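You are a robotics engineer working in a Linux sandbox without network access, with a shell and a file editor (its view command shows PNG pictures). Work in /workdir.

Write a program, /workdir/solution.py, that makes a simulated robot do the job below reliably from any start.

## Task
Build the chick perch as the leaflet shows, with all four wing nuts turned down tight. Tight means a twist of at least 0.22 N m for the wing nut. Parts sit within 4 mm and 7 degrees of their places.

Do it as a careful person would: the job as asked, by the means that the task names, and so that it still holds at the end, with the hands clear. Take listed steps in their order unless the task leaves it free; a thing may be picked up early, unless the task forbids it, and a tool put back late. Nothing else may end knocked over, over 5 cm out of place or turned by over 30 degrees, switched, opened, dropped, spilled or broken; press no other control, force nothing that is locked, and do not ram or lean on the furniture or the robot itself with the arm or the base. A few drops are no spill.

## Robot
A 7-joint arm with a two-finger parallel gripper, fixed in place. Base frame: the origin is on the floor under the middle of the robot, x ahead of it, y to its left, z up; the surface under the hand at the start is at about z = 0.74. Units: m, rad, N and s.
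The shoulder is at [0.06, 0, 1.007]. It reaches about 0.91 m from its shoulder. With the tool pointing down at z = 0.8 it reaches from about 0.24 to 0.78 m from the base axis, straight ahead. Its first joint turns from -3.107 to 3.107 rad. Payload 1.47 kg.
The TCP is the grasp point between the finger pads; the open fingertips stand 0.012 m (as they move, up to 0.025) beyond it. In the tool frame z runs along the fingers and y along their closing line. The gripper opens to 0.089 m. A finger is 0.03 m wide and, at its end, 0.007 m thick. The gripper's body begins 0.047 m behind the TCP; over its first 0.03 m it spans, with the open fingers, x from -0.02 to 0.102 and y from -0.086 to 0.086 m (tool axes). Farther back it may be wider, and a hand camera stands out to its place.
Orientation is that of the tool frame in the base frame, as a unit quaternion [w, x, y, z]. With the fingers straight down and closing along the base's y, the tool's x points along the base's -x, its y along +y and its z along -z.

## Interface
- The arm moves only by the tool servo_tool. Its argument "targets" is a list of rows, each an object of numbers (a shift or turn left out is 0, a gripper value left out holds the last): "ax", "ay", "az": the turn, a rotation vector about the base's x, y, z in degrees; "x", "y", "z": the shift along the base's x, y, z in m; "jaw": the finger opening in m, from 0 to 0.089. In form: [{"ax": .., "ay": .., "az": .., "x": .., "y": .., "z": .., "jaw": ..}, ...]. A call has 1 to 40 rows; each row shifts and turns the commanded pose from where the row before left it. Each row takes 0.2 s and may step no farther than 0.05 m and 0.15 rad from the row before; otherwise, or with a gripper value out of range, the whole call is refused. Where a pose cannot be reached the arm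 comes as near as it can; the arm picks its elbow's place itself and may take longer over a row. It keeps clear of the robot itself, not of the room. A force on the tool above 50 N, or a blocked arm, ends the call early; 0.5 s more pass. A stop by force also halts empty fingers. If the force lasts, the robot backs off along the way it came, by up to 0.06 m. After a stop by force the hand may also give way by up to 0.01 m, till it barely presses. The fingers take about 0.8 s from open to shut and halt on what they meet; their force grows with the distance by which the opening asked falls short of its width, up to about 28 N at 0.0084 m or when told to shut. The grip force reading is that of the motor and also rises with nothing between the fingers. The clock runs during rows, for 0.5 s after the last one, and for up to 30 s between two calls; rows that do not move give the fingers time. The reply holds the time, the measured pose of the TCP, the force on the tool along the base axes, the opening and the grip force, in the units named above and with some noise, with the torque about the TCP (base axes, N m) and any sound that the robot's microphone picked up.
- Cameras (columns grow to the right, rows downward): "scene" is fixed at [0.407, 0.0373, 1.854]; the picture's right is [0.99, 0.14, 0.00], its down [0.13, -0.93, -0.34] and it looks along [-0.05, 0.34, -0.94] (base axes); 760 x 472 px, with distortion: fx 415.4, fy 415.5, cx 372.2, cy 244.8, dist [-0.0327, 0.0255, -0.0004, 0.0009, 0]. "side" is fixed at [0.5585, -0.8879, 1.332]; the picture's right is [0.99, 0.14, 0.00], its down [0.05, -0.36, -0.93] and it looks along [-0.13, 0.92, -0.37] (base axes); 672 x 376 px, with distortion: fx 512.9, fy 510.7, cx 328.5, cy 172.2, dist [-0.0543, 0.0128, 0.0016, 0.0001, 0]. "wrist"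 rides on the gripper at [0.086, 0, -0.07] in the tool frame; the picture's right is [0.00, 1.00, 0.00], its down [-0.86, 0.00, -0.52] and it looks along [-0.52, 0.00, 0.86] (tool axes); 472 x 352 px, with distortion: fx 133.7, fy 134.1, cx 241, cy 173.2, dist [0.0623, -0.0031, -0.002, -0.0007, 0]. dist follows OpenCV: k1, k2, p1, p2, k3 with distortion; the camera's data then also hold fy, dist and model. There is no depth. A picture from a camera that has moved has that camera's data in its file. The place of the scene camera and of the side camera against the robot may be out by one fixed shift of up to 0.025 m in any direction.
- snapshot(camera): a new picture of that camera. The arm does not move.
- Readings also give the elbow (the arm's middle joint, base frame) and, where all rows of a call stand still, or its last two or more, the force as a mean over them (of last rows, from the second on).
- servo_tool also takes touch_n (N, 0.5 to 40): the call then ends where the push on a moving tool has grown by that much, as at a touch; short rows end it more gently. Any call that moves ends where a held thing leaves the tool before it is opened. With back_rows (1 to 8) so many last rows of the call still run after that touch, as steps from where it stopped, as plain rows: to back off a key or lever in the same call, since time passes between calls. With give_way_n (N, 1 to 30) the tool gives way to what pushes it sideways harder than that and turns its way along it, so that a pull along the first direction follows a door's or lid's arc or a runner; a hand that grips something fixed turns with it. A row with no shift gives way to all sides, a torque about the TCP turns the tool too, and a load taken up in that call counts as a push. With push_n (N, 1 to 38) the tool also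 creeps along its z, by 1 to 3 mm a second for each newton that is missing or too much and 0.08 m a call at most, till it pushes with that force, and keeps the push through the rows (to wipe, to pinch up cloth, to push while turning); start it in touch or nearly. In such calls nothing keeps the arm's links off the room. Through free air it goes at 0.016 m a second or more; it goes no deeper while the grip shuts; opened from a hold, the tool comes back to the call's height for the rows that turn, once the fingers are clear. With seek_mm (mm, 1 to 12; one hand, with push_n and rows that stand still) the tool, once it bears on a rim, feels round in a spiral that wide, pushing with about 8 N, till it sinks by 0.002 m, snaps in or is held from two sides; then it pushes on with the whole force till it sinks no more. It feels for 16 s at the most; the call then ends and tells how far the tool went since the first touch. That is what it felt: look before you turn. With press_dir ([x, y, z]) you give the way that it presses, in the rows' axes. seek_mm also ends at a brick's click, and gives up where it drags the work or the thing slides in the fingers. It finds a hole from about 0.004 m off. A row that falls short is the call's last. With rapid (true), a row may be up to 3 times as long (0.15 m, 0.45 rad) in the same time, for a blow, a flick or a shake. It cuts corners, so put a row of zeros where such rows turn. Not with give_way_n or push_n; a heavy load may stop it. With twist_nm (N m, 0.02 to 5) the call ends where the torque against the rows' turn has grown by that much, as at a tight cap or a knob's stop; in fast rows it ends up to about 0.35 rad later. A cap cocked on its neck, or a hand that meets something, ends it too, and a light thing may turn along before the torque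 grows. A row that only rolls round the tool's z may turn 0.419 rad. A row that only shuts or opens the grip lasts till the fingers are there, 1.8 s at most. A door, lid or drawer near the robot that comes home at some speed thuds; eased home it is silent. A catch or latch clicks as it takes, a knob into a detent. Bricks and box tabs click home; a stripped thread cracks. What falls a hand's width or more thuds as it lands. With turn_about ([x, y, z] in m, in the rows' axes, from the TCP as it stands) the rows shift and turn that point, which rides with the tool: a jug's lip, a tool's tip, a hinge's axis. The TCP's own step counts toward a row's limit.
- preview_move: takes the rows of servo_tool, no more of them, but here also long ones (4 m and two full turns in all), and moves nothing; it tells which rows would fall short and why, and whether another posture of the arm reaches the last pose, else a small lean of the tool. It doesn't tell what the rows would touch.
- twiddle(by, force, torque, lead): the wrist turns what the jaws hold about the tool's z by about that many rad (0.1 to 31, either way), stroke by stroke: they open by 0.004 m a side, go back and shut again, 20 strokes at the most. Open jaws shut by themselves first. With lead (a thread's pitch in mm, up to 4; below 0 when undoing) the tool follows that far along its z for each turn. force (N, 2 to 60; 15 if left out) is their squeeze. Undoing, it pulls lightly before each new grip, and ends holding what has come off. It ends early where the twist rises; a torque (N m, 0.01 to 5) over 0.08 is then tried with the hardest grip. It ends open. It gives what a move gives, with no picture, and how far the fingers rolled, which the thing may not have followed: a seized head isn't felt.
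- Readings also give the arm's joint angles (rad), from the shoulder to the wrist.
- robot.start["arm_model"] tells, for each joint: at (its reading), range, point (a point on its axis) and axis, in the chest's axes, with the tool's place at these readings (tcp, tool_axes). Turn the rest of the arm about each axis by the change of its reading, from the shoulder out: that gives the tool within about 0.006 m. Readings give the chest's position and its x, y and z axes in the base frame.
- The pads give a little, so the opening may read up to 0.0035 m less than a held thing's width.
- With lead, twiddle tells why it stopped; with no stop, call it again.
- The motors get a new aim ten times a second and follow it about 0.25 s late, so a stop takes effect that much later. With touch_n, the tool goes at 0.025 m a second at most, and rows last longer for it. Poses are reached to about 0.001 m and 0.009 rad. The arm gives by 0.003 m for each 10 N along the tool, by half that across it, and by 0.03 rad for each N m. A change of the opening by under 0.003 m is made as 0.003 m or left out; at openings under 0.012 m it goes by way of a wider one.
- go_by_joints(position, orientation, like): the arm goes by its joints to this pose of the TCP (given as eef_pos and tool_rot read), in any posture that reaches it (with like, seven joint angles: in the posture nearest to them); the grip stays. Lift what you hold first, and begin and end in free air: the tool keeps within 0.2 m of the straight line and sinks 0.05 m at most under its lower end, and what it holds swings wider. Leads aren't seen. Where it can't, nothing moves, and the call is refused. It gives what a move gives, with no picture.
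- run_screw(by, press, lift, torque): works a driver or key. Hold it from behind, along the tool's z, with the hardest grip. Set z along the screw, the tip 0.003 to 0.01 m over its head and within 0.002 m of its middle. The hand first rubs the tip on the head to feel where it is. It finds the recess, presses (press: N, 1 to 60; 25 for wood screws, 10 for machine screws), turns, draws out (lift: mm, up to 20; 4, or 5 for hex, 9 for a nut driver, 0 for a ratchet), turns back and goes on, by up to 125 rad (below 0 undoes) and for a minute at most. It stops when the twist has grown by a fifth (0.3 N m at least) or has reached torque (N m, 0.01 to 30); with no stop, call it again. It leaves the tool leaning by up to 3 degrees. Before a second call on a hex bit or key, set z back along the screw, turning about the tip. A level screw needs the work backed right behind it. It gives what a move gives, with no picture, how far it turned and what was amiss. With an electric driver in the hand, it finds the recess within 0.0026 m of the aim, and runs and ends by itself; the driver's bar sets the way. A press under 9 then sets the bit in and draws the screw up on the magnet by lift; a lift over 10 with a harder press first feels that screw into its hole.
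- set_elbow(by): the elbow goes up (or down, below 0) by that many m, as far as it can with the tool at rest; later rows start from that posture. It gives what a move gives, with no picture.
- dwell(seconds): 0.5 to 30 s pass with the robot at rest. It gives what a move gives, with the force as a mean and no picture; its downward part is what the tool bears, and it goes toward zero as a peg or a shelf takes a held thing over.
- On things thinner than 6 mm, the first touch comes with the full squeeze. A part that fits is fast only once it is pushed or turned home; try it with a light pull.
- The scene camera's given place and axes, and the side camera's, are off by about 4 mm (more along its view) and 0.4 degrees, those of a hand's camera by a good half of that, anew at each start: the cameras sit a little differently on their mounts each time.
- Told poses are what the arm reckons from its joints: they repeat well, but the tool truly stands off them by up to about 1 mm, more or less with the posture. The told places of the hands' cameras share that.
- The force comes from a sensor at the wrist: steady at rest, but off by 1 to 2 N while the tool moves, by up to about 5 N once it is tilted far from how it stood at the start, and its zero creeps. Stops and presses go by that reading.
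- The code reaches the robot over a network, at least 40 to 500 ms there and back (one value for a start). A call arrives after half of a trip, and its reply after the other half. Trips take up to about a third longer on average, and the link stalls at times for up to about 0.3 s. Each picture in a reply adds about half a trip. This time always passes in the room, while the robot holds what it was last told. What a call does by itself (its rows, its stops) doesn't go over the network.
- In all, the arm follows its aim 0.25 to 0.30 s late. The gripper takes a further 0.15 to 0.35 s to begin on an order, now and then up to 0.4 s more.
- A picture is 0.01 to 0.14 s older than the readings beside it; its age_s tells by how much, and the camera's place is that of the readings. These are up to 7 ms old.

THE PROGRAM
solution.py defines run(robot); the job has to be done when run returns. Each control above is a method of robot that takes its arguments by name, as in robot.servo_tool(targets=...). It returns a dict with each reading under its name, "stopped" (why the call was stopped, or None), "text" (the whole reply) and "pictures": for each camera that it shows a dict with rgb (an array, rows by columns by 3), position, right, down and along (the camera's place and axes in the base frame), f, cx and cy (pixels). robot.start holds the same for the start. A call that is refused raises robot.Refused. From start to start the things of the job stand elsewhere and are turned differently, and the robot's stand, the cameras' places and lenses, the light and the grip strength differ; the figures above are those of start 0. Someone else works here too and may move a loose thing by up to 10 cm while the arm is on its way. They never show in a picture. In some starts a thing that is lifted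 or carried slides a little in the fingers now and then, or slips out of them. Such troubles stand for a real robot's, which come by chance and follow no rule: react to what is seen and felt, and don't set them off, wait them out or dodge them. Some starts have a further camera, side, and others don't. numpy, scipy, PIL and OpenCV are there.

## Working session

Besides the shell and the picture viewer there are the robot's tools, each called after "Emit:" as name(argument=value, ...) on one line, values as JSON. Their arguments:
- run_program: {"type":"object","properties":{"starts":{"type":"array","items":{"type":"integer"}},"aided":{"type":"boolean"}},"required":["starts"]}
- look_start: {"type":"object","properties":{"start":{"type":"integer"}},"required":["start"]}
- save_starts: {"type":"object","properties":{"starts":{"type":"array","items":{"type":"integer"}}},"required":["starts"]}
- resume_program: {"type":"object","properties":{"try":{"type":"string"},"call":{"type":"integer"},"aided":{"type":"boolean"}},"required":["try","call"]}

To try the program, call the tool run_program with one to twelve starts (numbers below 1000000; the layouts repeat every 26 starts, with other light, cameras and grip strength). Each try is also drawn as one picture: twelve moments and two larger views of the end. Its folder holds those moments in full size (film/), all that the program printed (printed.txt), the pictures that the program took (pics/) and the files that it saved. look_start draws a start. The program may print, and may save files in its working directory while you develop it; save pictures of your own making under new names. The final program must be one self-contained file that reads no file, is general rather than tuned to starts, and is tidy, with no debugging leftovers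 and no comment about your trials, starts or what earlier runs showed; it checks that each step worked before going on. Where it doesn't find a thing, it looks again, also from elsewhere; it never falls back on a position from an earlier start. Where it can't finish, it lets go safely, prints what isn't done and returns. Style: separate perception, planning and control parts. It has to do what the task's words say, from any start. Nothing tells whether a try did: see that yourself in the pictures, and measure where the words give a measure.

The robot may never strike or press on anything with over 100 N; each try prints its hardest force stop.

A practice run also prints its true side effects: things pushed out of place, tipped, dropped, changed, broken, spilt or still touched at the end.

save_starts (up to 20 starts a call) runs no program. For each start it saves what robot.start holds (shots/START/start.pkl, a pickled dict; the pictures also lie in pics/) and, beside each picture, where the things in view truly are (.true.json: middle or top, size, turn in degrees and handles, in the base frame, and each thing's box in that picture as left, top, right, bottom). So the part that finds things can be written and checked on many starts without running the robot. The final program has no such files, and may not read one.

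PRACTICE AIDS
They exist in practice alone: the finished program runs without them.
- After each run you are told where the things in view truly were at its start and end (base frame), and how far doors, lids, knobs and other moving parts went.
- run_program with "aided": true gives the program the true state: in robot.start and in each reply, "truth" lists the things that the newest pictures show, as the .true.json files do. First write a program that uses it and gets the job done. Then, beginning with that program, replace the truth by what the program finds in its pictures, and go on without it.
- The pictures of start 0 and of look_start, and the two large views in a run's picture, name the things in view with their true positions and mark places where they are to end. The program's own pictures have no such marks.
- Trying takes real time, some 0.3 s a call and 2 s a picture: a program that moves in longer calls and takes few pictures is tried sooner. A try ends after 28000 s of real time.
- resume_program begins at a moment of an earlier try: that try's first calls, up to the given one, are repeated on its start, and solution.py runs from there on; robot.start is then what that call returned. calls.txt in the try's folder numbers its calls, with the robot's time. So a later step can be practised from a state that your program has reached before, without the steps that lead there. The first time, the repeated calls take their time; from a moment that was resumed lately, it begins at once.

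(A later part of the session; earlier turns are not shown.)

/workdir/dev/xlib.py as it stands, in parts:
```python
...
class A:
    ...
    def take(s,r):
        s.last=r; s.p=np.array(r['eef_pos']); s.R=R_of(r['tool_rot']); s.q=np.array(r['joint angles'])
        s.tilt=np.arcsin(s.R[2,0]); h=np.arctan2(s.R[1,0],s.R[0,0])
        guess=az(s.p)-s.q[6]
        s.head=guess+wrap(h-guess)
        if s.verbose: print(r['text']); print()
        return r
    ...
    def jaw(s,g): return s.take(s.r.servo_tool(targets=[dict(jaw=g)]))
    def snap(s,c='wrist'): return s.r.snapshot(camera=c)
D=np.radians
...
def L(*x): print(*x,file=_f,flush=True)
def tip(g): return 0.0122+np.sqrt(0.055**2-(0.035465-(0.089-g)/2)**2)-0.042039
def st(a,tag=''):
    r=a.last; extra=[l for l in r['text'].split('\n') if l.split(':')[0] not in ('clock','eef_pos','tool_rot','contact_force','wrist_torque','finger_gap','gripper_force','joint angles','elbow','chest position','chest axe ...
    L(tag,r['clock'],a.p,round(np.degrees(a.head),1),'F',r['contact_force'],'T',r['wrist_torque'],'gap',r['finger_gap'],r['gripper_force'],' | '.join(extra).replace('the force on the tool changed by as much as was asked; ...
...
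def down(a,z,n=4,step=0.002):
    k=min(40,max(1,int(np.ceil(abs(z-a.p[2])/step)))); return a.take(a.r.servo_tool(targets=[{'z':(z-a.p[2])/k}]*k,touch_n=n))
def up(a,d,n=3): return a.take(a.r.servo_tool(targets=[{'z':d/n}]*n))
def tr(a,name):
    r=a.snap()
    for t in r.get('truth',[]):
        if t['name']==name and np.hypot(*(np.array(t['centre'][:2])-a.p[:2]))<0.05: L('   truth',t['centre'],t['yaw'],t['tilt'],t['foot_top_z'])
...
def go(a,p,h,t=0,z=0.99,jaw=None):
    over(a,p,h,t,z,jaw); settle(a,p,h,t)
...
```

View /workdir/v/a.png

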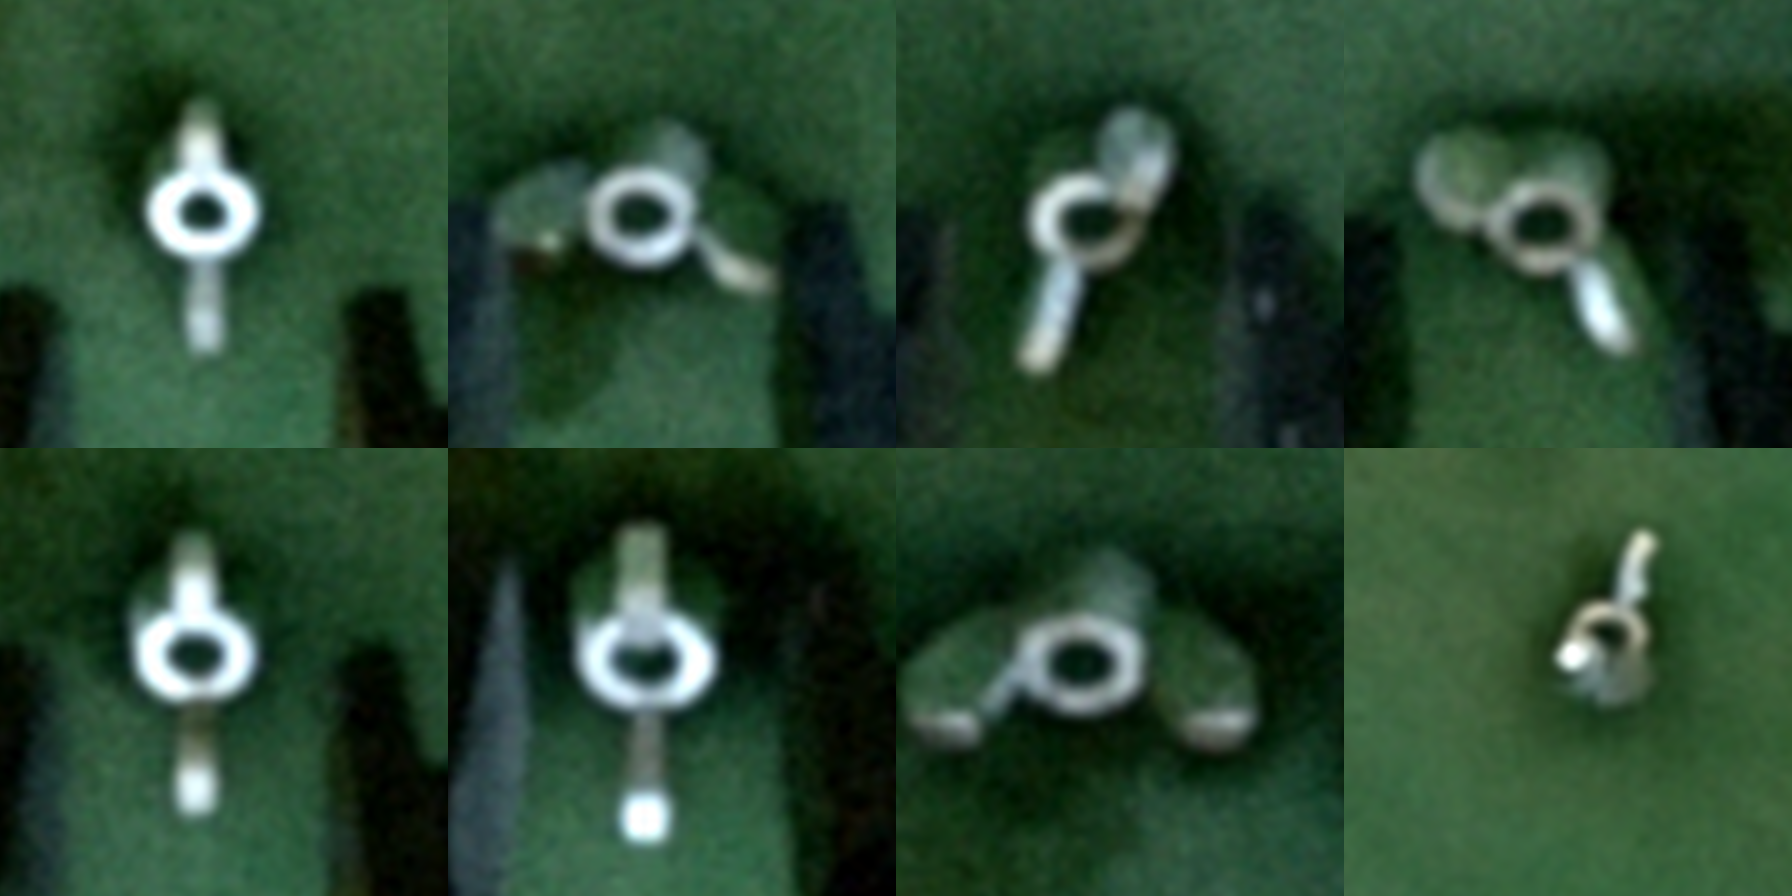

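```bash
cd /workdir; ls; ls dev runs; cat dev/xlib.py; cat dev/util.py; echo ------; diff <(cat dev/xlib.py) solution.py
```

```text
dev
pics
runs
shots
solution.py
start0
v
dev:
core0.py
geo1.py
geo2.py
geo3.py
p1.npy
src
util.py
xlib.py

runs:
003_start10
004_start7
005_start20
006_start20
007_start20
008_start20
009_start20
import numpy as np, time, pickle
from scipy.spatial.transform import Rotation as Rot
SH=np.array([0.06,0,1.007])
def R_of(q): return Rot.from_quat([q[1],q[2],q[3],q[0]]).as_matrix()
def toolR(head,tilt=0.):
    c,s=np.cos(head),np.sin(head); ct,st=np.cos(tilt),np.sin(tilt)
    x=np.array([c*ct,s*ct,st]); z=np.array([c*st,s*st,-ct])
    return np.stack([x,np.cross(z,x),z],1)
def wrap(a): return (a+np.pi)%(2*np.pi)-np.pi
def az(p): return np.arctan2(p[1],p[0]-0.06)
class A:
    def __init__(s,robot):
        s.r=robot; s.verbose=False; s.take(robot.start)
    def take(s,r):
        s.last=r; s.p=np.array(r['eef_pos']); s.R=R_of(r['tool_rot']); s.q=np.array(r['joint angles'])
        s.tilt=np.arcsin(s.R[2,0]); h=np.arctan2(s.R[1,0],s.R[0,0])
        guess=az(s.p)-s.q[6]
        s.head=guess+wrap(h-guess)
        if s.verbose: print(r['text']); print()
        return r
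    def rows(s,poses,jaw=None,**kw):
        rows=[];p,R=s.p,s.R
        for p2,R2 in poses:
            d=p2-p; w=np.degrees(Rot.from_matrix(R2@R.T).as_rotvec())
            row=dict(x=d[0],y=d[1],z=d[2],ax=w[0],ay=w[1],az=w[2])
            if jaw is not None: row['jaw']=jaw
            rows.append(row);p,R=p2,R2
        return s.take(s.r.servo_tool(targets=rows,**kw))
    def move(s,p,head=None,tilt=None,jaw=None,step=0.04,**kw):
        p=np.array(p,float); head=s.head if head is None else az(p)+wrap(head-az(p)); tilt=s.tilt if tilt is None else tilt
        n=int(max(1,np.ceil(np.linalg.norm(p-s.p)/step),np.ceil((abs(head-s.head)+abs(tilt-s.tilt))/0.135)))
        poses=[(s.p+(p-s.p)*t,toolR(s.head+(head-s.head)*t,s.tilt+(tilt-s.tilt)*t)) for t in np.arange(1,n+1)/n]
        for i in range(0,n,40): r=s.rows(poses[i:i+40],jaw,**kw)
        if np.linalg.norm(s.p-p)>0.002 and not kw: print('SHORT',p,r['stopped'])
        return r
    def jaw(s,g): return s.take(s.r.servo_tool(targets=[dict(jaw=g)]))
    def snap(s,c='wrist'): return s.r.snapshot(camera=c)
D=np.radians
_f=open('log.txt','w')
def L(*x): print(*x,file=_f,flush=True)
def tip(g): return 0.0122+np.sqrt(0.055**2-(0.035465-(0.089-g)/2)**2)-0.042039
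def st(a,tag=''):
    r=a.last; extra=[l for l in r['text'].split('\n') if l.split(':')[0] not in ('clock','eef_pos','tool_rot','contact_force','wrist_torque','finger_gap','gripper_force','joint angles','elbow','chest position','chest axes','mean force') and not l.startswith('joints allow')]
    L(tag,r['clock'],a.p,round(np.degrees(a.head),1),'F',r['contact_force'],'T',r['wrist_torque'],'gap',r['finger_gap'],r['gripper_force'],' | '.join(extra).replace('the force on the tool changed by as much as was asked; the commanded pose now lies on the row\'s line, as far along as the tool got','TOUCH'))
def over(a,p,h,t=0,z=0.99,jaw=None):
    a.move([a.p[0],a.p[1],max(z,a.p[2])]); a.move([p[0],p[1],z],h,t,jaw=jaw); a.move(p,h,t)
def down(a,z,n=4,step=0.002):
    k=min(40,max(1,int(np.ceil(abs(z-a.p[2])/step)))); return a.take(a.r.servo_tool(targets=[{'z':(z-a.p[2])/k}]*k,touch_n=n))
def up(a,d,n=3): return a.take(a.r.servo_tool(targets=[{'z':d/n}]*n))
def tr(a,name):
    r=a.snap()
    for t in r.get('truth',[]):
        if t['name']==name and np.hypot(*(np.array(t['centre'][:2])-a.p[:2]))<0.05: L('   truth',t['centre'],t['yaw'],t['tilt'],t['foot_top_z'])
def settle(a,p,h,t=0):
    R=toolR(h,t)
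    for i in range(3):
        e=np.round((np.array(p)-a.p)/0.00104)*0.00104; w=np.round(Rot.from_matrix(R@a.R.T).as_rotvec()/0.0087)*0.5
        if not e.any() and not w.any(): break
        a.take(a.r.servo_tool(targets=[dict(x=e[0],y=e[1],z=e[2],ax=w[0],ay=w[1],az=w[2])]))
def go(a,p,h,t=0,z=0.99,jaw=None):
    over(a,p,h,t,z,jaw); settle(a,p,h,t)
B=np.array([0.465,0.1,0])
import pickle,cv2,json,numpy as np,glob,os
def load(s): return pickle.load(open(f'/workdir/shots/{s}/start.pkl','rb'))
def truth(s):
    th={}
    for c in ('scene','side','wrist'):
        for t in json.load(open(f'/workdir/shots/{s}/pics/000_{c}.true.json'))['things']:
            th[(t['name'],tuple(t['centre']))]=t
    return list(th.values())
def loadpic(path):
    p=json.load(open(path.replace('.png','.json')))
    p['rgb']=cv2.imread(path)[:,:,::-1].copy()
    for k in ('position','right','down','along','dist'): p[k]=np.array(p[k],float)
    return p
def proj(p,X):
    X=np.asarray(X,float)-p['position']
    z=X@p['along']; x=X@p['right']/z; y=X@p['down']/z
    k1,k2,p1,p2,k3=p['dist']; r2=x*x+y*y
    g=1+k1*r2+k2*r2*r2+k3*r2**3
    xd=x*g+2*p1*x*y+p2*(r2+2*x*x); yd=y*g+p1*(r2+2*y*y)+2*p2*x*y
    return np.stack([p['f']*xd+p['cx'],p['fy']*yd+p['cy']],-1)
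def ray(p,uv):
    uv=np.asarray(uv,float).reshape(-1,1,2)
    K=np.array([[p['f'],0,p['cx']],[0,p['fy'],p['cy']],[0,0,1]])
    n=cv2.undistortPointsIter(uv,K,np.array(p['dist'],float),None,None,(3,50,1e-9)).reshape(-1,2)
    d=n[:,:1]*p['right']+n[:,1:]*p['down']+p['along']
    return d/np.linalg.norm(d,axis=1,keepdims=True)
def onz(p,uv,z):
    d=ray(p,uv); return p['position']+d*((z-p['position'][2])/d[:,2:3])
def ortho(p,z,x0,x1,y0,y1,res):
    xs=np.arange(x1,x0,-res); ys=np.arange(y1,y0,-res)
    X,Y=np.meshgrid(xs,ys,indexing='ij')
    uv=proj(p,np.stack([X,Y,np.full_like(X,z)],-1)).astype(np.float32)
    return cv2.remap(p['rgb'],uv[...,0],uv[...,1],cv2.INTER_CUBIC)
def save(name,rgb,s=1):
    if s!=1: rgb=cv2.resize(rgb,None,fx=s,fy=s,interpolation=cv2.INTER_CUBIC)
    cv2.imwrite('/workdir/v/'+name+'.png',rgb[:,:,::-1])
def tri(obs):
    A=np.zeros((3,3));b=np.zeros(3)
    for p,uv in obs:
        d=ray(p,uv)[0]; M=np.eye(3)-np.outer(d,d); A+=M; b+=M@p['position']
    X=np.linalg.solve(A,b)
    return X,[float(np.linalg.norm(proj(p,X)-uv)) for p,uv in obs]
------
62a63,78
> def run(robot):
>     a=A(robot)
>     for p,(x,y,lv) in zip(([0.387,-0.199],[0.485,-0.29]),((0,.125,0),(0,-.125,0))):
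>         go(a,[p[0],p[1],0.85],D(90),jaw=0.05); a.snap(); down(a,0.771+tip(0.035),3,0.004); a.jaw(0); st(a,'shut'); up(a,0.05)
>         top=0.893 if x else 0.848; h=0.031+tip(0.035)
>         go(a,B+[x,y,top+0.008+h],D(0),z=1.0); st(a,'over'); tr(a,'round spacer')
>         down(a,0.778+0.045*lv+h-0.002,3); st(a,'down'); tr(a,'round spacer'); a.jaw(0.05); up(a,0.09); tr(a,'round spacer')
>     for p,yaw,x in (([0.492,0.398],12,0),):
>         go(a,[p[0]+0.03*np.cos(D(yaw)),p[1]+0.03*np.sin(D(yaw)),0.82],D(yaw),jaw=0.05); a.snap(); down(a,0.747+tip(0.034),3,0.004); a.jaw(0); st(a,'shut'); up(a,0.05); tr(a,'stained rail')
>         top=0.893 if x else 0.848; h=0.007+tip(0.034)
>         go(a,B+[x,0.03,top+0.008+h],D(90)); st(a,'over'); tr(a,'stained rail'); down(a,top-0.025+h-0.002,4); st(a,'down'); tr(a,'stained rail'); a.jaw(0.05); up(a,0.05); tr(a,'stained rail'); a.snap('side')
>     go(a,[0.347,-0.381,0.81],D(24),jaw=0.03); a.snap(); a.snap('side')
>     for h in (-60,-130,-200,24):
>         a.move([0.347,-0.381,0.79],D(h),0); a.snap()
>     settle(a,[0.347,-0.381,0.79],D(24)); st(a,'nut')
>     a.move([0.347,-0.381,0.77],D(24),0); a.snap(); a.move([0.347,-0.381,0.77],D(-66),0,jaw=0.06); a.snap();a.move([0.347,-0.381,0.79],D(-66),0); a.move([0.347,-0.381,0.79],D(24),0,jaw=0.03); settle(a,[0.347,-0.381,0.79],D(24));
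```

```bash
cd /workdir; cat dev/core0.py; echo -------; cat dev/geo1.py; echo ------; cat dev/geo2.py
```

```text
import numpy as np, cv2
from scipy.spatial.transform import Rotation
def rot(v): return Rotation.from_rotvec(v).as_matrix()
def rz(a): return rot([0,0,a])
class View:
    def __init__(s,p,mount=np.zeros(6)):
        s.rgb=p['rgb']; s.img=cv2.GaussianBlur(p['rgb'].astype(np.float32),(0,0),0.6)
        s.C0=np.array(p['position'],float); u,_,vt=np.linalg.svd(np.stack([p['right'],p['down'],p['along']],1)); s.R0=u@vt
        s.f=np.array([p['f'],p['fy']]); s.c=np.array([p['cx'],p['cy']]); s.dist=np.array(p['dist'],float); s.set(mount)
    def set(s,m): s.C=s.C0+s.R0@m[:3]; s.R=s.R0@rot(m[3:6])
    def project(s,X):
        Y=(X-s.C)@s.R; z=np.maximum(Y[...,2],1e-3); x=Y[...,0]/z; y=Y[...,1]/z
        k1,k2,p1,p2,_=s.dist; r2=np.minimum(x*x+y*y,6); g=1+k1*r2+k2*r2*r2
        return np.stack([x*g+2*p1*x*y+p2*(r2+2*x*x),y*g+p1*(r2+2*y*y)+2*p2*x*y],-1)*s.f+s.c
def box(x,y,z): return ('box',np.array([x[0],y[0],z[0]]),np.array([x[1],y[1],z[1]]))
def cyl(x,y,r,z): return ('cyl',np.array([x-r,y-r,z[0]]),np.array([x+r,y+r,z[1]]))
def inside(solids,P):
    m=np.zeros(len(P),bool)
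    for k,lo,hi in solids:
        a=np.all((P>lo)&(P<hi),1)
        if k=='cyl': a&=np.hypot(*(P-(lo+hi)/2)[:,:2].T)<(hi[0]-lo[0])/2
        m|=a
    return m
def blocked(solids,P,C):
    D=C-P; D=np.where(abs(D)<1e-9,1e-9,D); m=np.zeros(len(P),bool)
    for k,lo,hi in solids:
        a=(lo-P)/D; b=(hi-P)/D; t0=np.minimum(a,b).max(1); t1=np.maximum(a,b).min(1)
        if k=='cyl':
            q=(P-(lo+hi)/2)[:,:2]; d=D[:,:2]; A=(d*d).sum(1); mid=-(q*d).sum(1)/A
            h=((hi[0]-lo[0])/2)**2-((q+mid[:,None]*d)**2).sum(1); w=np.sqrt(np.maximum(h,0)/A)
            t0=np.maximum(t0,mid-w); t1=np.minimum(t1,mid+w)
        m|=np.maximum(t0,0)<np.minimum(t1,1)
    return m
def ring(x,y,r,z,n=None):
    n=n or int(max(12,2*np.pi*r/0.002)); a=(np.arange(n)+.5)*2*np.pi/n
    o=np.stack([np.cos(a),np.sin(a),0*a],1)
    return np.array([x,y,z])+r*o,np.stack([-o[:,1],o[:,0],0*a],1),o
def edges(solids,holes,C,sp=0.003,floor=True):
    Ps,Ts,Os,ids=[],[],[],[]
    for si,(k,lo,hi) in enumerate(solids):
        c=(lo+hi)/2;h=(hi-lo)/2
        if k=='box':
            for ax in range(3):
                i,j=(ax+1)%3,(ax+2)%3; n=int(max(2,round(2*h[ax]/sp+0.123))); t=((np.arange(n)+.5)/n*2-1)*h[ax]
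                for a in (-1,1):
                    for b in (-1,1):
                        o=np.zeros(3);o[i]=a;o[j]=b; e=np.eye(3)[ax]; P=c+o*h+t[:,None]*e
                        o2=o.copy();o2[i]*=-1
                        keep=~(inside(solids,P+o2*2e-4)|inside(solids,P-o2*2e-4)|inside(solids,P+o*2e-4))
                        P=P[keep];Ps.append(P);Ts.append(np.tile(e,(len(P),1)));Os.append(np.tile(o,(len(P),1)));ids+= [si]*len(P)
        else:
            for z,sg in ((lo[2],-1),(hi[2],1)):
                P,T,O=ring(c[0],c[1],h[0],z,24); Ps.append(P);Ts.append(T);Os.append(O+[0,0,sg]);ids+=[si]*len(P)
            d=(C-c)[:2]; a0=np.arctan2(d[1],d[0]); da=np.arccos(min(h[0]/np.linalg.norm(d),1)); n=int(max(2,round(2*h[2]/sp+0.123))); t=((np.arange(n)+.5)/n*2-1)*h[2]
            for a in (a0-da,a0+da):
                o=np.array([np.cos(a),np.sin(a),0]); Ps.append(c+o*h[0]+t[:,None]*[0,0,1]);Ts.append(np.tile([0,0,1.],(n,1)));Os.append(np.tile(o,(n,1)));ids+=[si]*n
    for hi_,(x,y,r,z) in enumerate(holes):
        P,T,O=ring(x,y,r,z,16);Ps.append(P);Ts.append(T);Os.append(O*0+[0,0,1]);ids+=[100+hi_]*len(P)
    return np.vstack(Ps),np.vstack(Ts),np.vstack(Os),np.array(ids)
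def measure(v,P,T,reach):
    uv=v.project(P); t=v.project(P+1e-4*T)-uv; t/=np.linalg.norm(t,axis=1,keepdims=True)+1e-12; n=np.stack([-t[:,1],t[:,0]],1)
    off=np.arange(-reach-1.5,reach+1.51,0.5); prof=0
    for k in (-0.7,0.7):
        m=(uv[:,None]+k*t[:,None]+off[None,:,None]*n[:,None]).astype(np.float32)
        prof=prof+cv2.remap(v.img,m[...,0],m[...,1],cv2.INTER_CUBIC,borderMode=cv2.BORDER_REPLICATE)/2
    d=prof[:,2:]-prof[:,:-2]; g=np.linalg.norm(d,axis=2); off=off[1:-1]
    pk=(g[:,1:-1]>=g[:,:-2])&(g[:,1:-1]>=g[:,2:])
    i=np.argmax(pk*g[:,1:-1]*np.exp(-0.5*(off[1:-1]/reach)**2),1)+1; r=np.arange(len(P))
    a,b,c=g[r,i-1],g[r,i],g[r,i+1]
    s=off[i]+0.25*(c-a)/np.maximum(2*b-a-c,1e-6)
    return uv+s[:,None]*n,n,b*pk[r,i-1],np.sign(d[r,i].sum(1))
-------
from util import *
from core0 import *
import sys
fs=sorted(glob.glob('/workdir/runs/005_start20/pics/*wrist.png'))
V=[View(loadpic(f)) for f in fs[2:22]]
gm=np.mean([loadpic(f)['rgb'].max(2)<45 for f in fs[1:27]],0)>0.7
gm=cv2.morphologyEx(gm.astype(np.uint8),cv2.MORPH_OPEN,np.ones((3,3))); gm[275:]=1; gm=cv2.dilate(gm,np.ones((11,11)))
names='cx cy cz crx cry crz bx by byaw bias x0 x1 yo yi top n0 n1 nz c0 c1 cz1 hr hy b1 b2 t1 t2 br by_'.split()
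p=np.array([0,0,0,0,0,0, 0.475,0.09,0,0, -0.135,0.125,0.17,0.08,0.775,-0.113,-0.077,0.768,0,0.09,0.77,0.004,0.125,0.0,0.09,0.85,0.895,0.004,0.125])
def model(p):
    d=dict(zip(names,p)); S=[];H=[]
    for sg in (-1,1):
        y=sorted([sg*d['yo'],sg*d['yi']])
        S+=[box((d['x0'],d['n0']),y,(0.74,d['top'])),box((d['n0'],d['n1']),y,(0.74,d['nz'])),box((d['n1'],d['x1']),y,(0.74,d['top']))]
        S+=[cyl(d['b1'],sg*d['by_'],d['br'],(d['top'],d['t1'])),cyl(d['b2'],sg*d['by_'],d['br'],(d['top'],d['t2']))]
        H+=[(-0.095,sg*d['hy'],d['hr'],d['nz'])]
    S+=[box((d['c0'],d['c1']),(-d['yi'],d['yi']),(0.74,d['cz1']))]
    return S,H
def world(p): return rz(p[8]),np.array([p[6],p[7],0])
def run(p,sched):
  for reach,free in sched:
    S,H=model(p);R,t=world(p);obs=[]
    for v in V:
        v.set(p[:6]);C=(v.C-t)@R;P,T,O,ids=edges(S,H,C)
        uv=v.project(P@R.T+t);ok=~blocked(S,P+O*3e-4,C)&(uv>6).all(1)&(uv<[465,345]).all(1)&(P[:,2]>0.745)&(((P@R.T+t-v.C)@v.R)[:,2]>0.03)
        ok[ok]&=gm[uv[ok,1].astype(int),uv[ok,0].astype(int)]==0
        tg,n,g,sg=measure(v,P[ok]@R.T+t,T[ok]@R.T,reach);obs.append((v,C,ok,tg,n,g,sg,ids[ok]))
    def res(p):
        S,H=model(p);R,t=world(p);out=[]
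        for v,C,ok,tg,n,g,sg,ids in obs:
            v.set(p[:6]);P=edges(S,H,C)[0][ok];out.append(((v.project(P@R.T+t)-tg)*n).sum(1)-p[9]*sg)
        return np.concatenate(out)
    g=np.concatenate([o[5] for o in obs]); r=res(p); J=np.stack([(res(p+np.eye(len(p))[k]*1e-7)-r)/1e-7 for k in free],1); d=np.zeros(len(free))
    for it in range(8):
        e=r+J@d;w=np.clip(g/30,0,1)**2/(1+(e/(0.25*reach))**2)**2
        d=-np.linalg.solve(J.T@(J*w[:,None])+np.eye(len(free))*1e-3,J.T@(w*r))
    p=p.copy();p[free]+=d;print(reach,len(r),np.median(abs(e[g>25])))
  return p,obs
allf=list(range(len(p)))
p,obs=run(p,[(6,[6,7,8]),(4,allf[:9]),(4,allf),(4,allf),(3,allf),(2,allf),(1.5,allf),(1.5,allf)])
print({k:round(float(x),5) for k,x in zip(names,p)})
np.save('p1.npy',p)
S,H=model(p);R,t=world(p);ims=[]
for k in (1,8,9,12,15,17):
    v,C,ok=obs[k][:3]; v.set(p[:6]); im=cv2.resize(v.rgb[:260,60:420],None,fx=2.4,fy=2.4,interpolation=cv2.INTER_CUBIC)
    for u in v.project(edges(S,H,C)[0][ok]@R.T+t): cv2.circle(im,tuple(((u-[60,0]+.5)*2.4-.5).round().astype(int)),1,(255,0,255),-1)
    ims.append(im)
save('a',np.vstack([np.hstack(ims[i:i+2]) for i in (0,2,4)]))
------
from util import *
from core0 import *
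fs=sorted(glob.glob('/workdir/runs/005_start20/pics/*wrist.png'))
m=np.load('p1.npy')[:6]
V=[View(loadpic(f),m) for f in fs]
gm=np.mean([loadpic(f)['rgb'].max(2)<45 for f in fs[1:27]],0)>0.7
gm=cv2.morphologyEx(gm.astype(np.uint8),cv2.MORPH_OPEN,np.ones((3,3))); gm[275:]=1; gm=cv2.dilate(gm,np.ones((11,11)))
def fit(model,d0,views,sched,zmin=0.745,bias=0.15,extra=[]):
  names=list(d0);p=np.array([d0[k] for k in names],float); M=lambda p:model(dict(zip(names,p)))
  for reach in sched:
    S,H=M(p);obs=[]
    for v in [V[i] for i in views]:
        P,T,O,ids=edges(S,H,v.C)
        uv=v.project(P);ok=~blocked(S+extra,P+O*3e-4,v.C)&(uv>6).all(1)&(uv<[465,345]).all(1)&(P[:,2]>zmin)&(((P-v.C)@v.R)[:,2]>0.03)&(np.linalg.norm(P-v.C,axis=1)<0.24)
        ok[ok]&=gm[uv[ok,1].astype(int),uv[ok,0].astype(int)]==0
        if ok.sum()<5: continue
        tg,n,g,sg=measure(v,P[ok],T[ok],reach);obs.append((v,ok,tg,n,g,sg))
    def res(p):
        S,H=M(p);return np.concatenate([((v.project(edges(S,H,v.C)[0][ok])-tg)*n).sum(1)-bias*sg for v,ok,tg,n,g,sg in obs])
    g=np.concatenate([o[4] for o in obs]); r=res(p); J=np.stack([(res(p+np.eye(len(p))[k]*1e-7)-r)/1e-7 for k in range(len(p))],1); d=np.zeros(len(p))
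    for it in range(8):
        e=r+J@d;w=np.clip(g/25,0,1)**2/(1+(e/(0.3*reach))**2)**2
        d=-np.linalg.solve(J.T@(J*w[:,None])+np.eye(len(p))*1e3,J.T@(w*r))
    p=p+d
  print(len(r),np.median(abs(e[g>20])).round(2),{k:round(float(x),4) for k,x in zip(names,p)})
  return M(p)
def show(items,name='a',s=5,w=100,h=100,cols=4):
    ims=[]
    for (S,H),k in items:
        v=V[k];P,T,O,ids=edges(S,H,v.C);ok=~blocked(S,P+O*3e-4,v.C);uv=v.project(P[ok]);c=(np.median(uv,0)-[w/2,h/2]).round()
        im=cv2.warpAffine(np.clip(v.rgb*1.5,0,255).astype(np.uint8),np.array([[s,0,-c[0]*s],[0,s,-c[1]*s]],float),(w*s,h*s),flags=cv2.INTER_CUBIC)
        for u in uv: cv2.circle(im,tuple(((u-c)*s).round().astype(int)),1,(255,0,255),-1)
        ims.append(im)
    while len(ims)%cols: ims.append(ims[0]*0)
    save(name,np.vstack([np.hstack(ims[i:i+cols]) for i in range(0,len(ims),cols)]))
if __name__=='__main__':
    it=[]
    for x,y,t in ((0.466,0.2246,0.855),(0.466,-0.0254,0.855),(0.551,0.2246,0.90),(0.551,-0.0254,0.90)):
        m=fit(lambda d:([cyl(d['x'],d['y'],d['r'],(0.78,d['t']))],[]),dict(x=x,y=y,r=0.003,t=t),range(2,22),(3,3,2,2,1.5),zmin=t-0.028); it.append(m)
    sh=[(it[1],11),(it[0],14),(it[2],17),(it[3],21)]
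    m=fit(lambda d:([box((d['x0'],d['x1']),(d['y0'],d['y1']),(0.74,d['t']))],[(d['hx'],d['h1'],d['hr'],d['t']),(d['hx'],d['h2'],d['hr'],d['t'])]),dict(x0=0.5425,x1=0.5875,y0=-0.35,y1=-0.11,t=0.778,hx=0.565,h1=-0.14,h2=-0.185,hr=0.004),[2,3,6,7,19,20,21,22,23,24,25,26],(5,4,3,2,1.5,1.5),extra=[cyl(0.565,-0.25,0.026,(0.779,0.808)),box((0.535,0.595),(-0.333,-0.317),(0.779,0.852))])
    m=fit(lambda d:([cyl(d['x'],d['y'],d['r'],(0.78,d['t']))],[]),dict(x=0.565,y=-0.25,r=0.023,t=0.806),[3,6,21,22,23,24,25,26],(3,2,1.5,1.5),zmin=0.803);sh+=[(m,6),(m,21)]
    m=fit(lambda d:([box((d['x0'],d['x1']),(d['y0'],d['y1']),(d['b'],d['t']))],[]),dict(x0=0.537,x1=0.593,y0=-0.33,y1=-0.32,b=0.778,t=0.85),[22,23,24,25,26],(3,2,1.5,1.5));sh+=[(m,22),(m,23)]
    for x,y in((0.291,-0.06),(0.456,-0.153),(0.387,-0.199),(0.485,-0.29)):
        m=fit(lambda d:([cyl(d['x'],d['y'],d['r'],(0.74,d['t']))],[(d['x'],d['y'],d['h'],d['t'])]),dict(x=x,y=y,r=0.0175,t=0.785,h=0.005),range(2,27),(3,2,1.5,1.5),zmin=0.76)
        if x<0.3: sh+=[(m,9),(m,10)]
    for x,y in((0.292,0.023),(0.284,-0.15)):
        m=fit(lambda d:([cyl(d['x'],d['y'],d['r'],(d['b'],d['t'])),cyl(d['x'],d['y'],d['s'],(0.74,d['b']))],[]),dict(x=x,y=y,r=0.0095,t=0.795,b=0.775,s=0.004),range(2,27),(3,2,1.5,1.5))
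        sh+=[(m,9 if y>0 else 13-1)]
    show(sh,s=4)
```

```bash
cd /workdir; cat dev/xlib.py > solution.py; cat >> solution.py <<'E'
def run(robot):
    a=A(robot)
    down(a,0.743+tip(0.018),3,0.004); st(a,'low'); a.jaw(0); st(a,'shut'); tr(a,'wing nut'); up(a,0.05); tr(a,'wing nut')
    h=0.003+tip(0.018)
    go(a,B+[0,0.125,0.848+0.008+h],D(90)); st(a,'over'); tr(a,'wing nut')
    down(a,0.842+h,3); st(a,'down'); tr(a,'wing nut')
    for k in range(6):
        r=a.take(robot.twiddle(by=12,force=20,torque=0.3,lead=1.0)); st(a,'tw'); tr(a,'wing nut')
        L(r['stopped'])
    a.jaw(0.04); up(a,0.04); tr(a,'wing nut'); a.snap('side')
    print(open('log.txt').read())
E
```

```text
(no output)
```

Emit:
resume_program(try="009_start20", call=85, aided=true)

```text
start 20: the program ran to its end; ended at 443 s after 29 calls; force stops 0; side effects: none; picture: runs/010_start20/film.png
truly, at the start (base frame, m): pale rail middle [0.446, 0.307, 0.749], turned 0.0 degrees; stained rail middle [0.492, 0.398, 0.749], turned 12.0 degrees; stained rail middle [0.464, 0.55, 0.749], turned 0.0 degrees; round spacer middle [0.387, -0.199, 0.762], turned -27.0 degrees; round spacer middle [0.485, -0.29, 0.762], turned -45.0 degrees; round spacer middle [0.601, -0.412, 0.762], turned 136.0 degrees; round spacer middle [0.291, -0.06, 0.762], turned 51.0 degrees; round spacer middle [0.456, -0.153, 0.762], turned -76.0 degrees; round spacer middle [0.723, -0.115, 0.762], turned 80.0 degrees; wooden peg middle [0.292, 0.023, 0.767], turned -56.0 degrees; wooden peg middle [0.284, -0.15, 0.767], turned 43.0 degrees; treat cup middle [0.565, -0.25, 0.784], turned -90.0 degrees; small mirror middle [0.565, -0.325, 0.806], turned 0.0 degrees; wing nut middle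 [0.69, -0.322, 0.75], turned 111.0 degrees; wing nut middle [0.347, -0.381, 0.75], turned 24.0 degrees; wing nut middle [0.615, -0.109, 0.75], turned -169.0 degrees
truly, at the end (base frame, m): pale rail middle [0.446, 0.307, 0.749], turned 0.0 degrees; stained rail middle [0.465, 0.101, 0.832], turned 90.0 degrees; stained rail middle [0.464, 0.55, 0.749], turned 0.0 degrees; round spacer middle [0.463, 0.226, 0.8], turned -117.0 degrees; round spacer middle [0.465, -0.025, 0.8], turned -135.0 degrees; round spacer middle [0.601, -0.412, 0.762], turned 136.0 degrees; round spacer middle [0.291, -0.06, 0.762], turned 51.0 degrees; round spacer middle [0.456, -0.153, 0.762], turned -76.0 degrees; round spacer middle [0.723, -0.115, 0.762], turned 80.0 degrees; wooden peg middle [0.292, 0.023, 0.767], turned -56.0 degrees; wooden peg middle [0.284, -0.15, 0.767], turned 43.0 degrees; treat cup middle [0.565, -0.25, 0.784], turned -90.0 degrees; small mirror middle [0.565, -0.325, 0.806], turned 0.0 degrees; wing nut middle [0.69, -0.322, 0.75], turned 111.0 degrees; wing nut middle [0.464, 0.225, 0.856], turned -122.0 degrees; wing nut middle [0.615, -0.109, 0.75], turned -169.0 degrees
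low 155.6 [ 0.3476 -0.3809  0.7681] 23.9 F [0.5, -0.6, -0.1] T [0.09, 0.08, 0.02] gap 0.0303 0.2 
shut 157.0 [ 0.3475 -0.3807  0.7678] 23.8 F [0.4, -0.7, -0.2] T [0.11, 0.07, 0.02] gap 0.016 27.8 
   truth [0.347, -0.381, 0.75] 24.0 0 [0.74, 0.761]
   truth [0.347, -0.381, 0.801] 24.0 0 [0.79, 0.811]
over 168.5 [0.4645 0.2248 0.8846] 90.2 F [0.0, -0.7, -0.2] T [0.1, 0.02, 0.01] gap 0.0143 27.5 
   truth [0.464, 0.225, 0.863] 93.0 0 [0.853, 0.874]
down 170.7 [0.465  0.225  0.8789] 90.0 F [0.3, -0.8, 0.3] T [0.13, 0.03, 0.0] gap 0.0143 27.7 stopped in row 5: TOUCH
   truth [0.465, 0.225, 0.857] 93.0 0 [0.847, 0.867]
tw 211.9 [0.465  0.2248 0.8794] -57.8 F [0.1, -1.0, 0.1] T [0.14, 0.04, -0.01] gap 0.0221 0.0 fingers rolled: 12.008 | strokes: 5
   truth [0.465, 0.225, 0.857] -74.0 0 [0.846, 0.867]
None
tw 262.6 [0.4647 0.2246 0.8794] -25.7 F [0.7, -1.2, 0.1] T [0.17, 0.12, 0.02] gap 0.0201 0.1 fingers rolled: 12.008 | strokes: 5
   truth [0.465, 0.225, 0.857] -41.0 0 [0.846, 0.867]
None
tw 294.8 [0.4644 0.2247 0.8782] -22.3 F [0.2, -1.1, 0.0] T [0.15, 0.04, 0.01] gap 0.0207 0.1 fingers rolled: 2.845 | strokes: 4 | stopped: it turns too hard, or the strokes slip, at about 0.08 N m
   truth [0.464, 0.225, 0.857] -39.0 0 [0.846, 0.867]
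it turns too hard, or the strokes slip, at about 0.08 N m
tw 345.7 [0.4637 0.2241 0.878 ] 10.0 F [0.7, -1.1, 0.0] T [0.16, 0.11, 0.01] gap 0.0221 0.0 fingers rolled: 12.008 | strokes: 6
   truth [0.464, 0.225, 0.857] -6.0 0 [0.847, 0.867]
None
tw 396.4 [0.4645 0.2243 0.8778] 42.2 F [1.1, -1.1, -0.2] T [0.17, 0.17, 0.02] gap 0.0221 0.2 fingers rolled: 12.008 | strokes: 6
   truth [0.464, 0.225, 0.857] 25.0 0 [0.847, 0.867]
None
tw 438.5 [0.4634 0.2243 0.8775] -105.5 F [0.9, -1.0, 0.0] T [0.15, 0.15, 0.01] gap 0.0221 0.0 fingers rolled: 12.008 | strokes: 5
   truth [0.464, 0.225, 0.856] -122.0 0 [0.846, 0.867]
None
   truth [0.464, 0.225, 0.856] -122.0 0 [0.846, 0.867]
```

View /workdir/runs/010_start20/film.png

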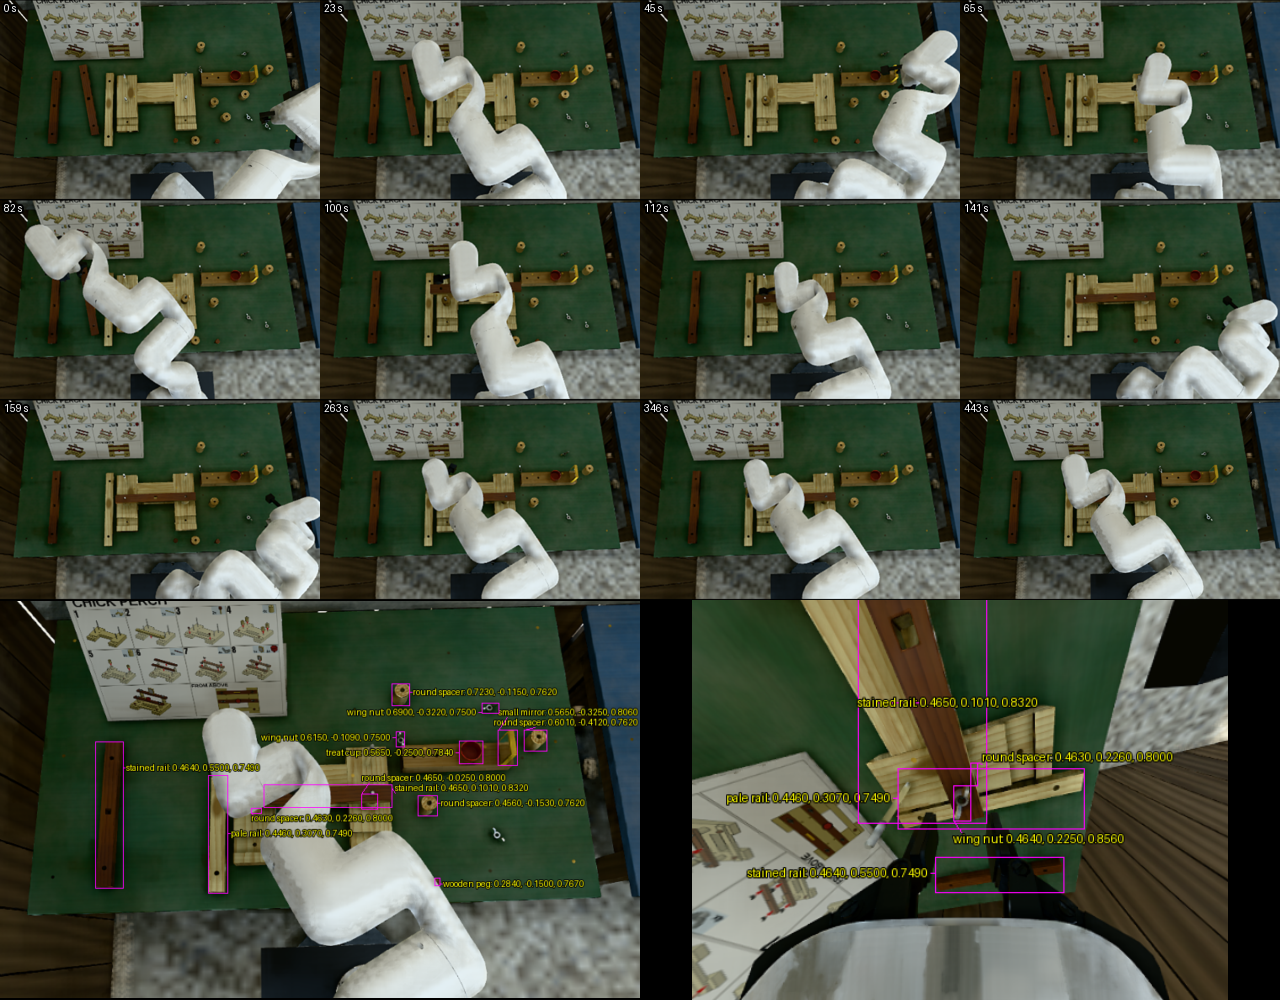

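```bash
cd /workdir; tail -32 runs/010_start20/calls.txt | cut -c1-260; ls runs/010_start20 runs/010_start20/film runs/010_start20/pics | head -60
```

```text
83 149.4 s servo_tool
84 152.6 s servo_tool
85 153.6 s servo_tool
86 155.6 s servo_tool
87 157.0 s servo_tool
88 157.3 s snapshot
89 158.8 s servo_tool
90 159.1 s snapshot
91 161.0 s servo_tool
92 165.1 s servo_tool
93 166.5 s servo_tool
94 167.5 s servo_tool
95 168.5 s servo_tool
96 168.7 s snapshot
97 170.7 s servo_tool
98 170.9 s snapshot
99 211.9 s twiddle
100 212.2 s snapshot
101 262.6 s twiddle
102 262.9 s snapshot
103 294.8 s twiddle
104 295.1 s snapshot
105 345.7 s twiddle
106 346.0 s snapshot
107 396.4 s twiddle
108 396.6 s snapshot
109 438.5 s twiddle
110 438.8 s snapshot
111 440.5 s servo_tool
112 441.9 s servo_tool
113 442.1 s snapshot
114 442.5 s snapshot
runs/010_start20:
calls.txt
film
film.png
log.txt
pics
printed.txt
solution.py

runs/010_start20/film:
00_0s.png
01_23s.png
02_45s.png
03_65s.png
04_82s.png
05_100s.png
06_112s.png
07_141s.png
08_159s.png
09_263s.png
10_346s.png
11_443s.png

runs/010_start20/pics:
108_wrist.json
108_wrist.png
111_wrist.json
111_wrist.png
118_wrist.json
118_wrist.png
120_wrist.json
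120_wrist.png
123_wrist.json
123_wrist.png
126_wrist.json
126_wrist.png
129_wrist.json
129_wrist.png
132_wrist.json
132_wrist.png
135_wrist.json
135_wrist.png
138_wrist.json
138_wrist.png
141_wrist.json
141_wrist.png
142_side.json
142_side.png
```

```bash
cd /workdir; cat dev/xlib.py > solution.py; cat >> solution.py <<'E'
def roll(a,deg,n=None,**kw):
    n=n or int(np.ceil(abs(deg)/20)); return a.take(a.r.servo_tool(targets=[dict(az=deg/n)]*n,**kw))
def run(robot):
    a=A(robot)
    st(a,'s'); 
    a.take(robot.servo_tool(targets=[{}]*5,push_n=5)); st(a,'push'); tr(a,'wing nut')
    for k in range(3):
        roll(a,-60,push_n=5); st(a,'roll'); tr(a,'wing nut')
    for k in range(2):
        roll(a,-30,push_n=10); st(a,'roll'); tr(a,'wing nut')
    for k in range(3):
        r=a.take(robot.twiddle(by=12,force=20,torque=0.3,lead=1.0)); st(a,'tw'); tr(a,'wing nut')
    a.jaw(0.04); up(a,0.04); tr(a,'wing nut'); a.snap('side')
    print(open('log.txt').read())
E
```

```text
(no output)
```

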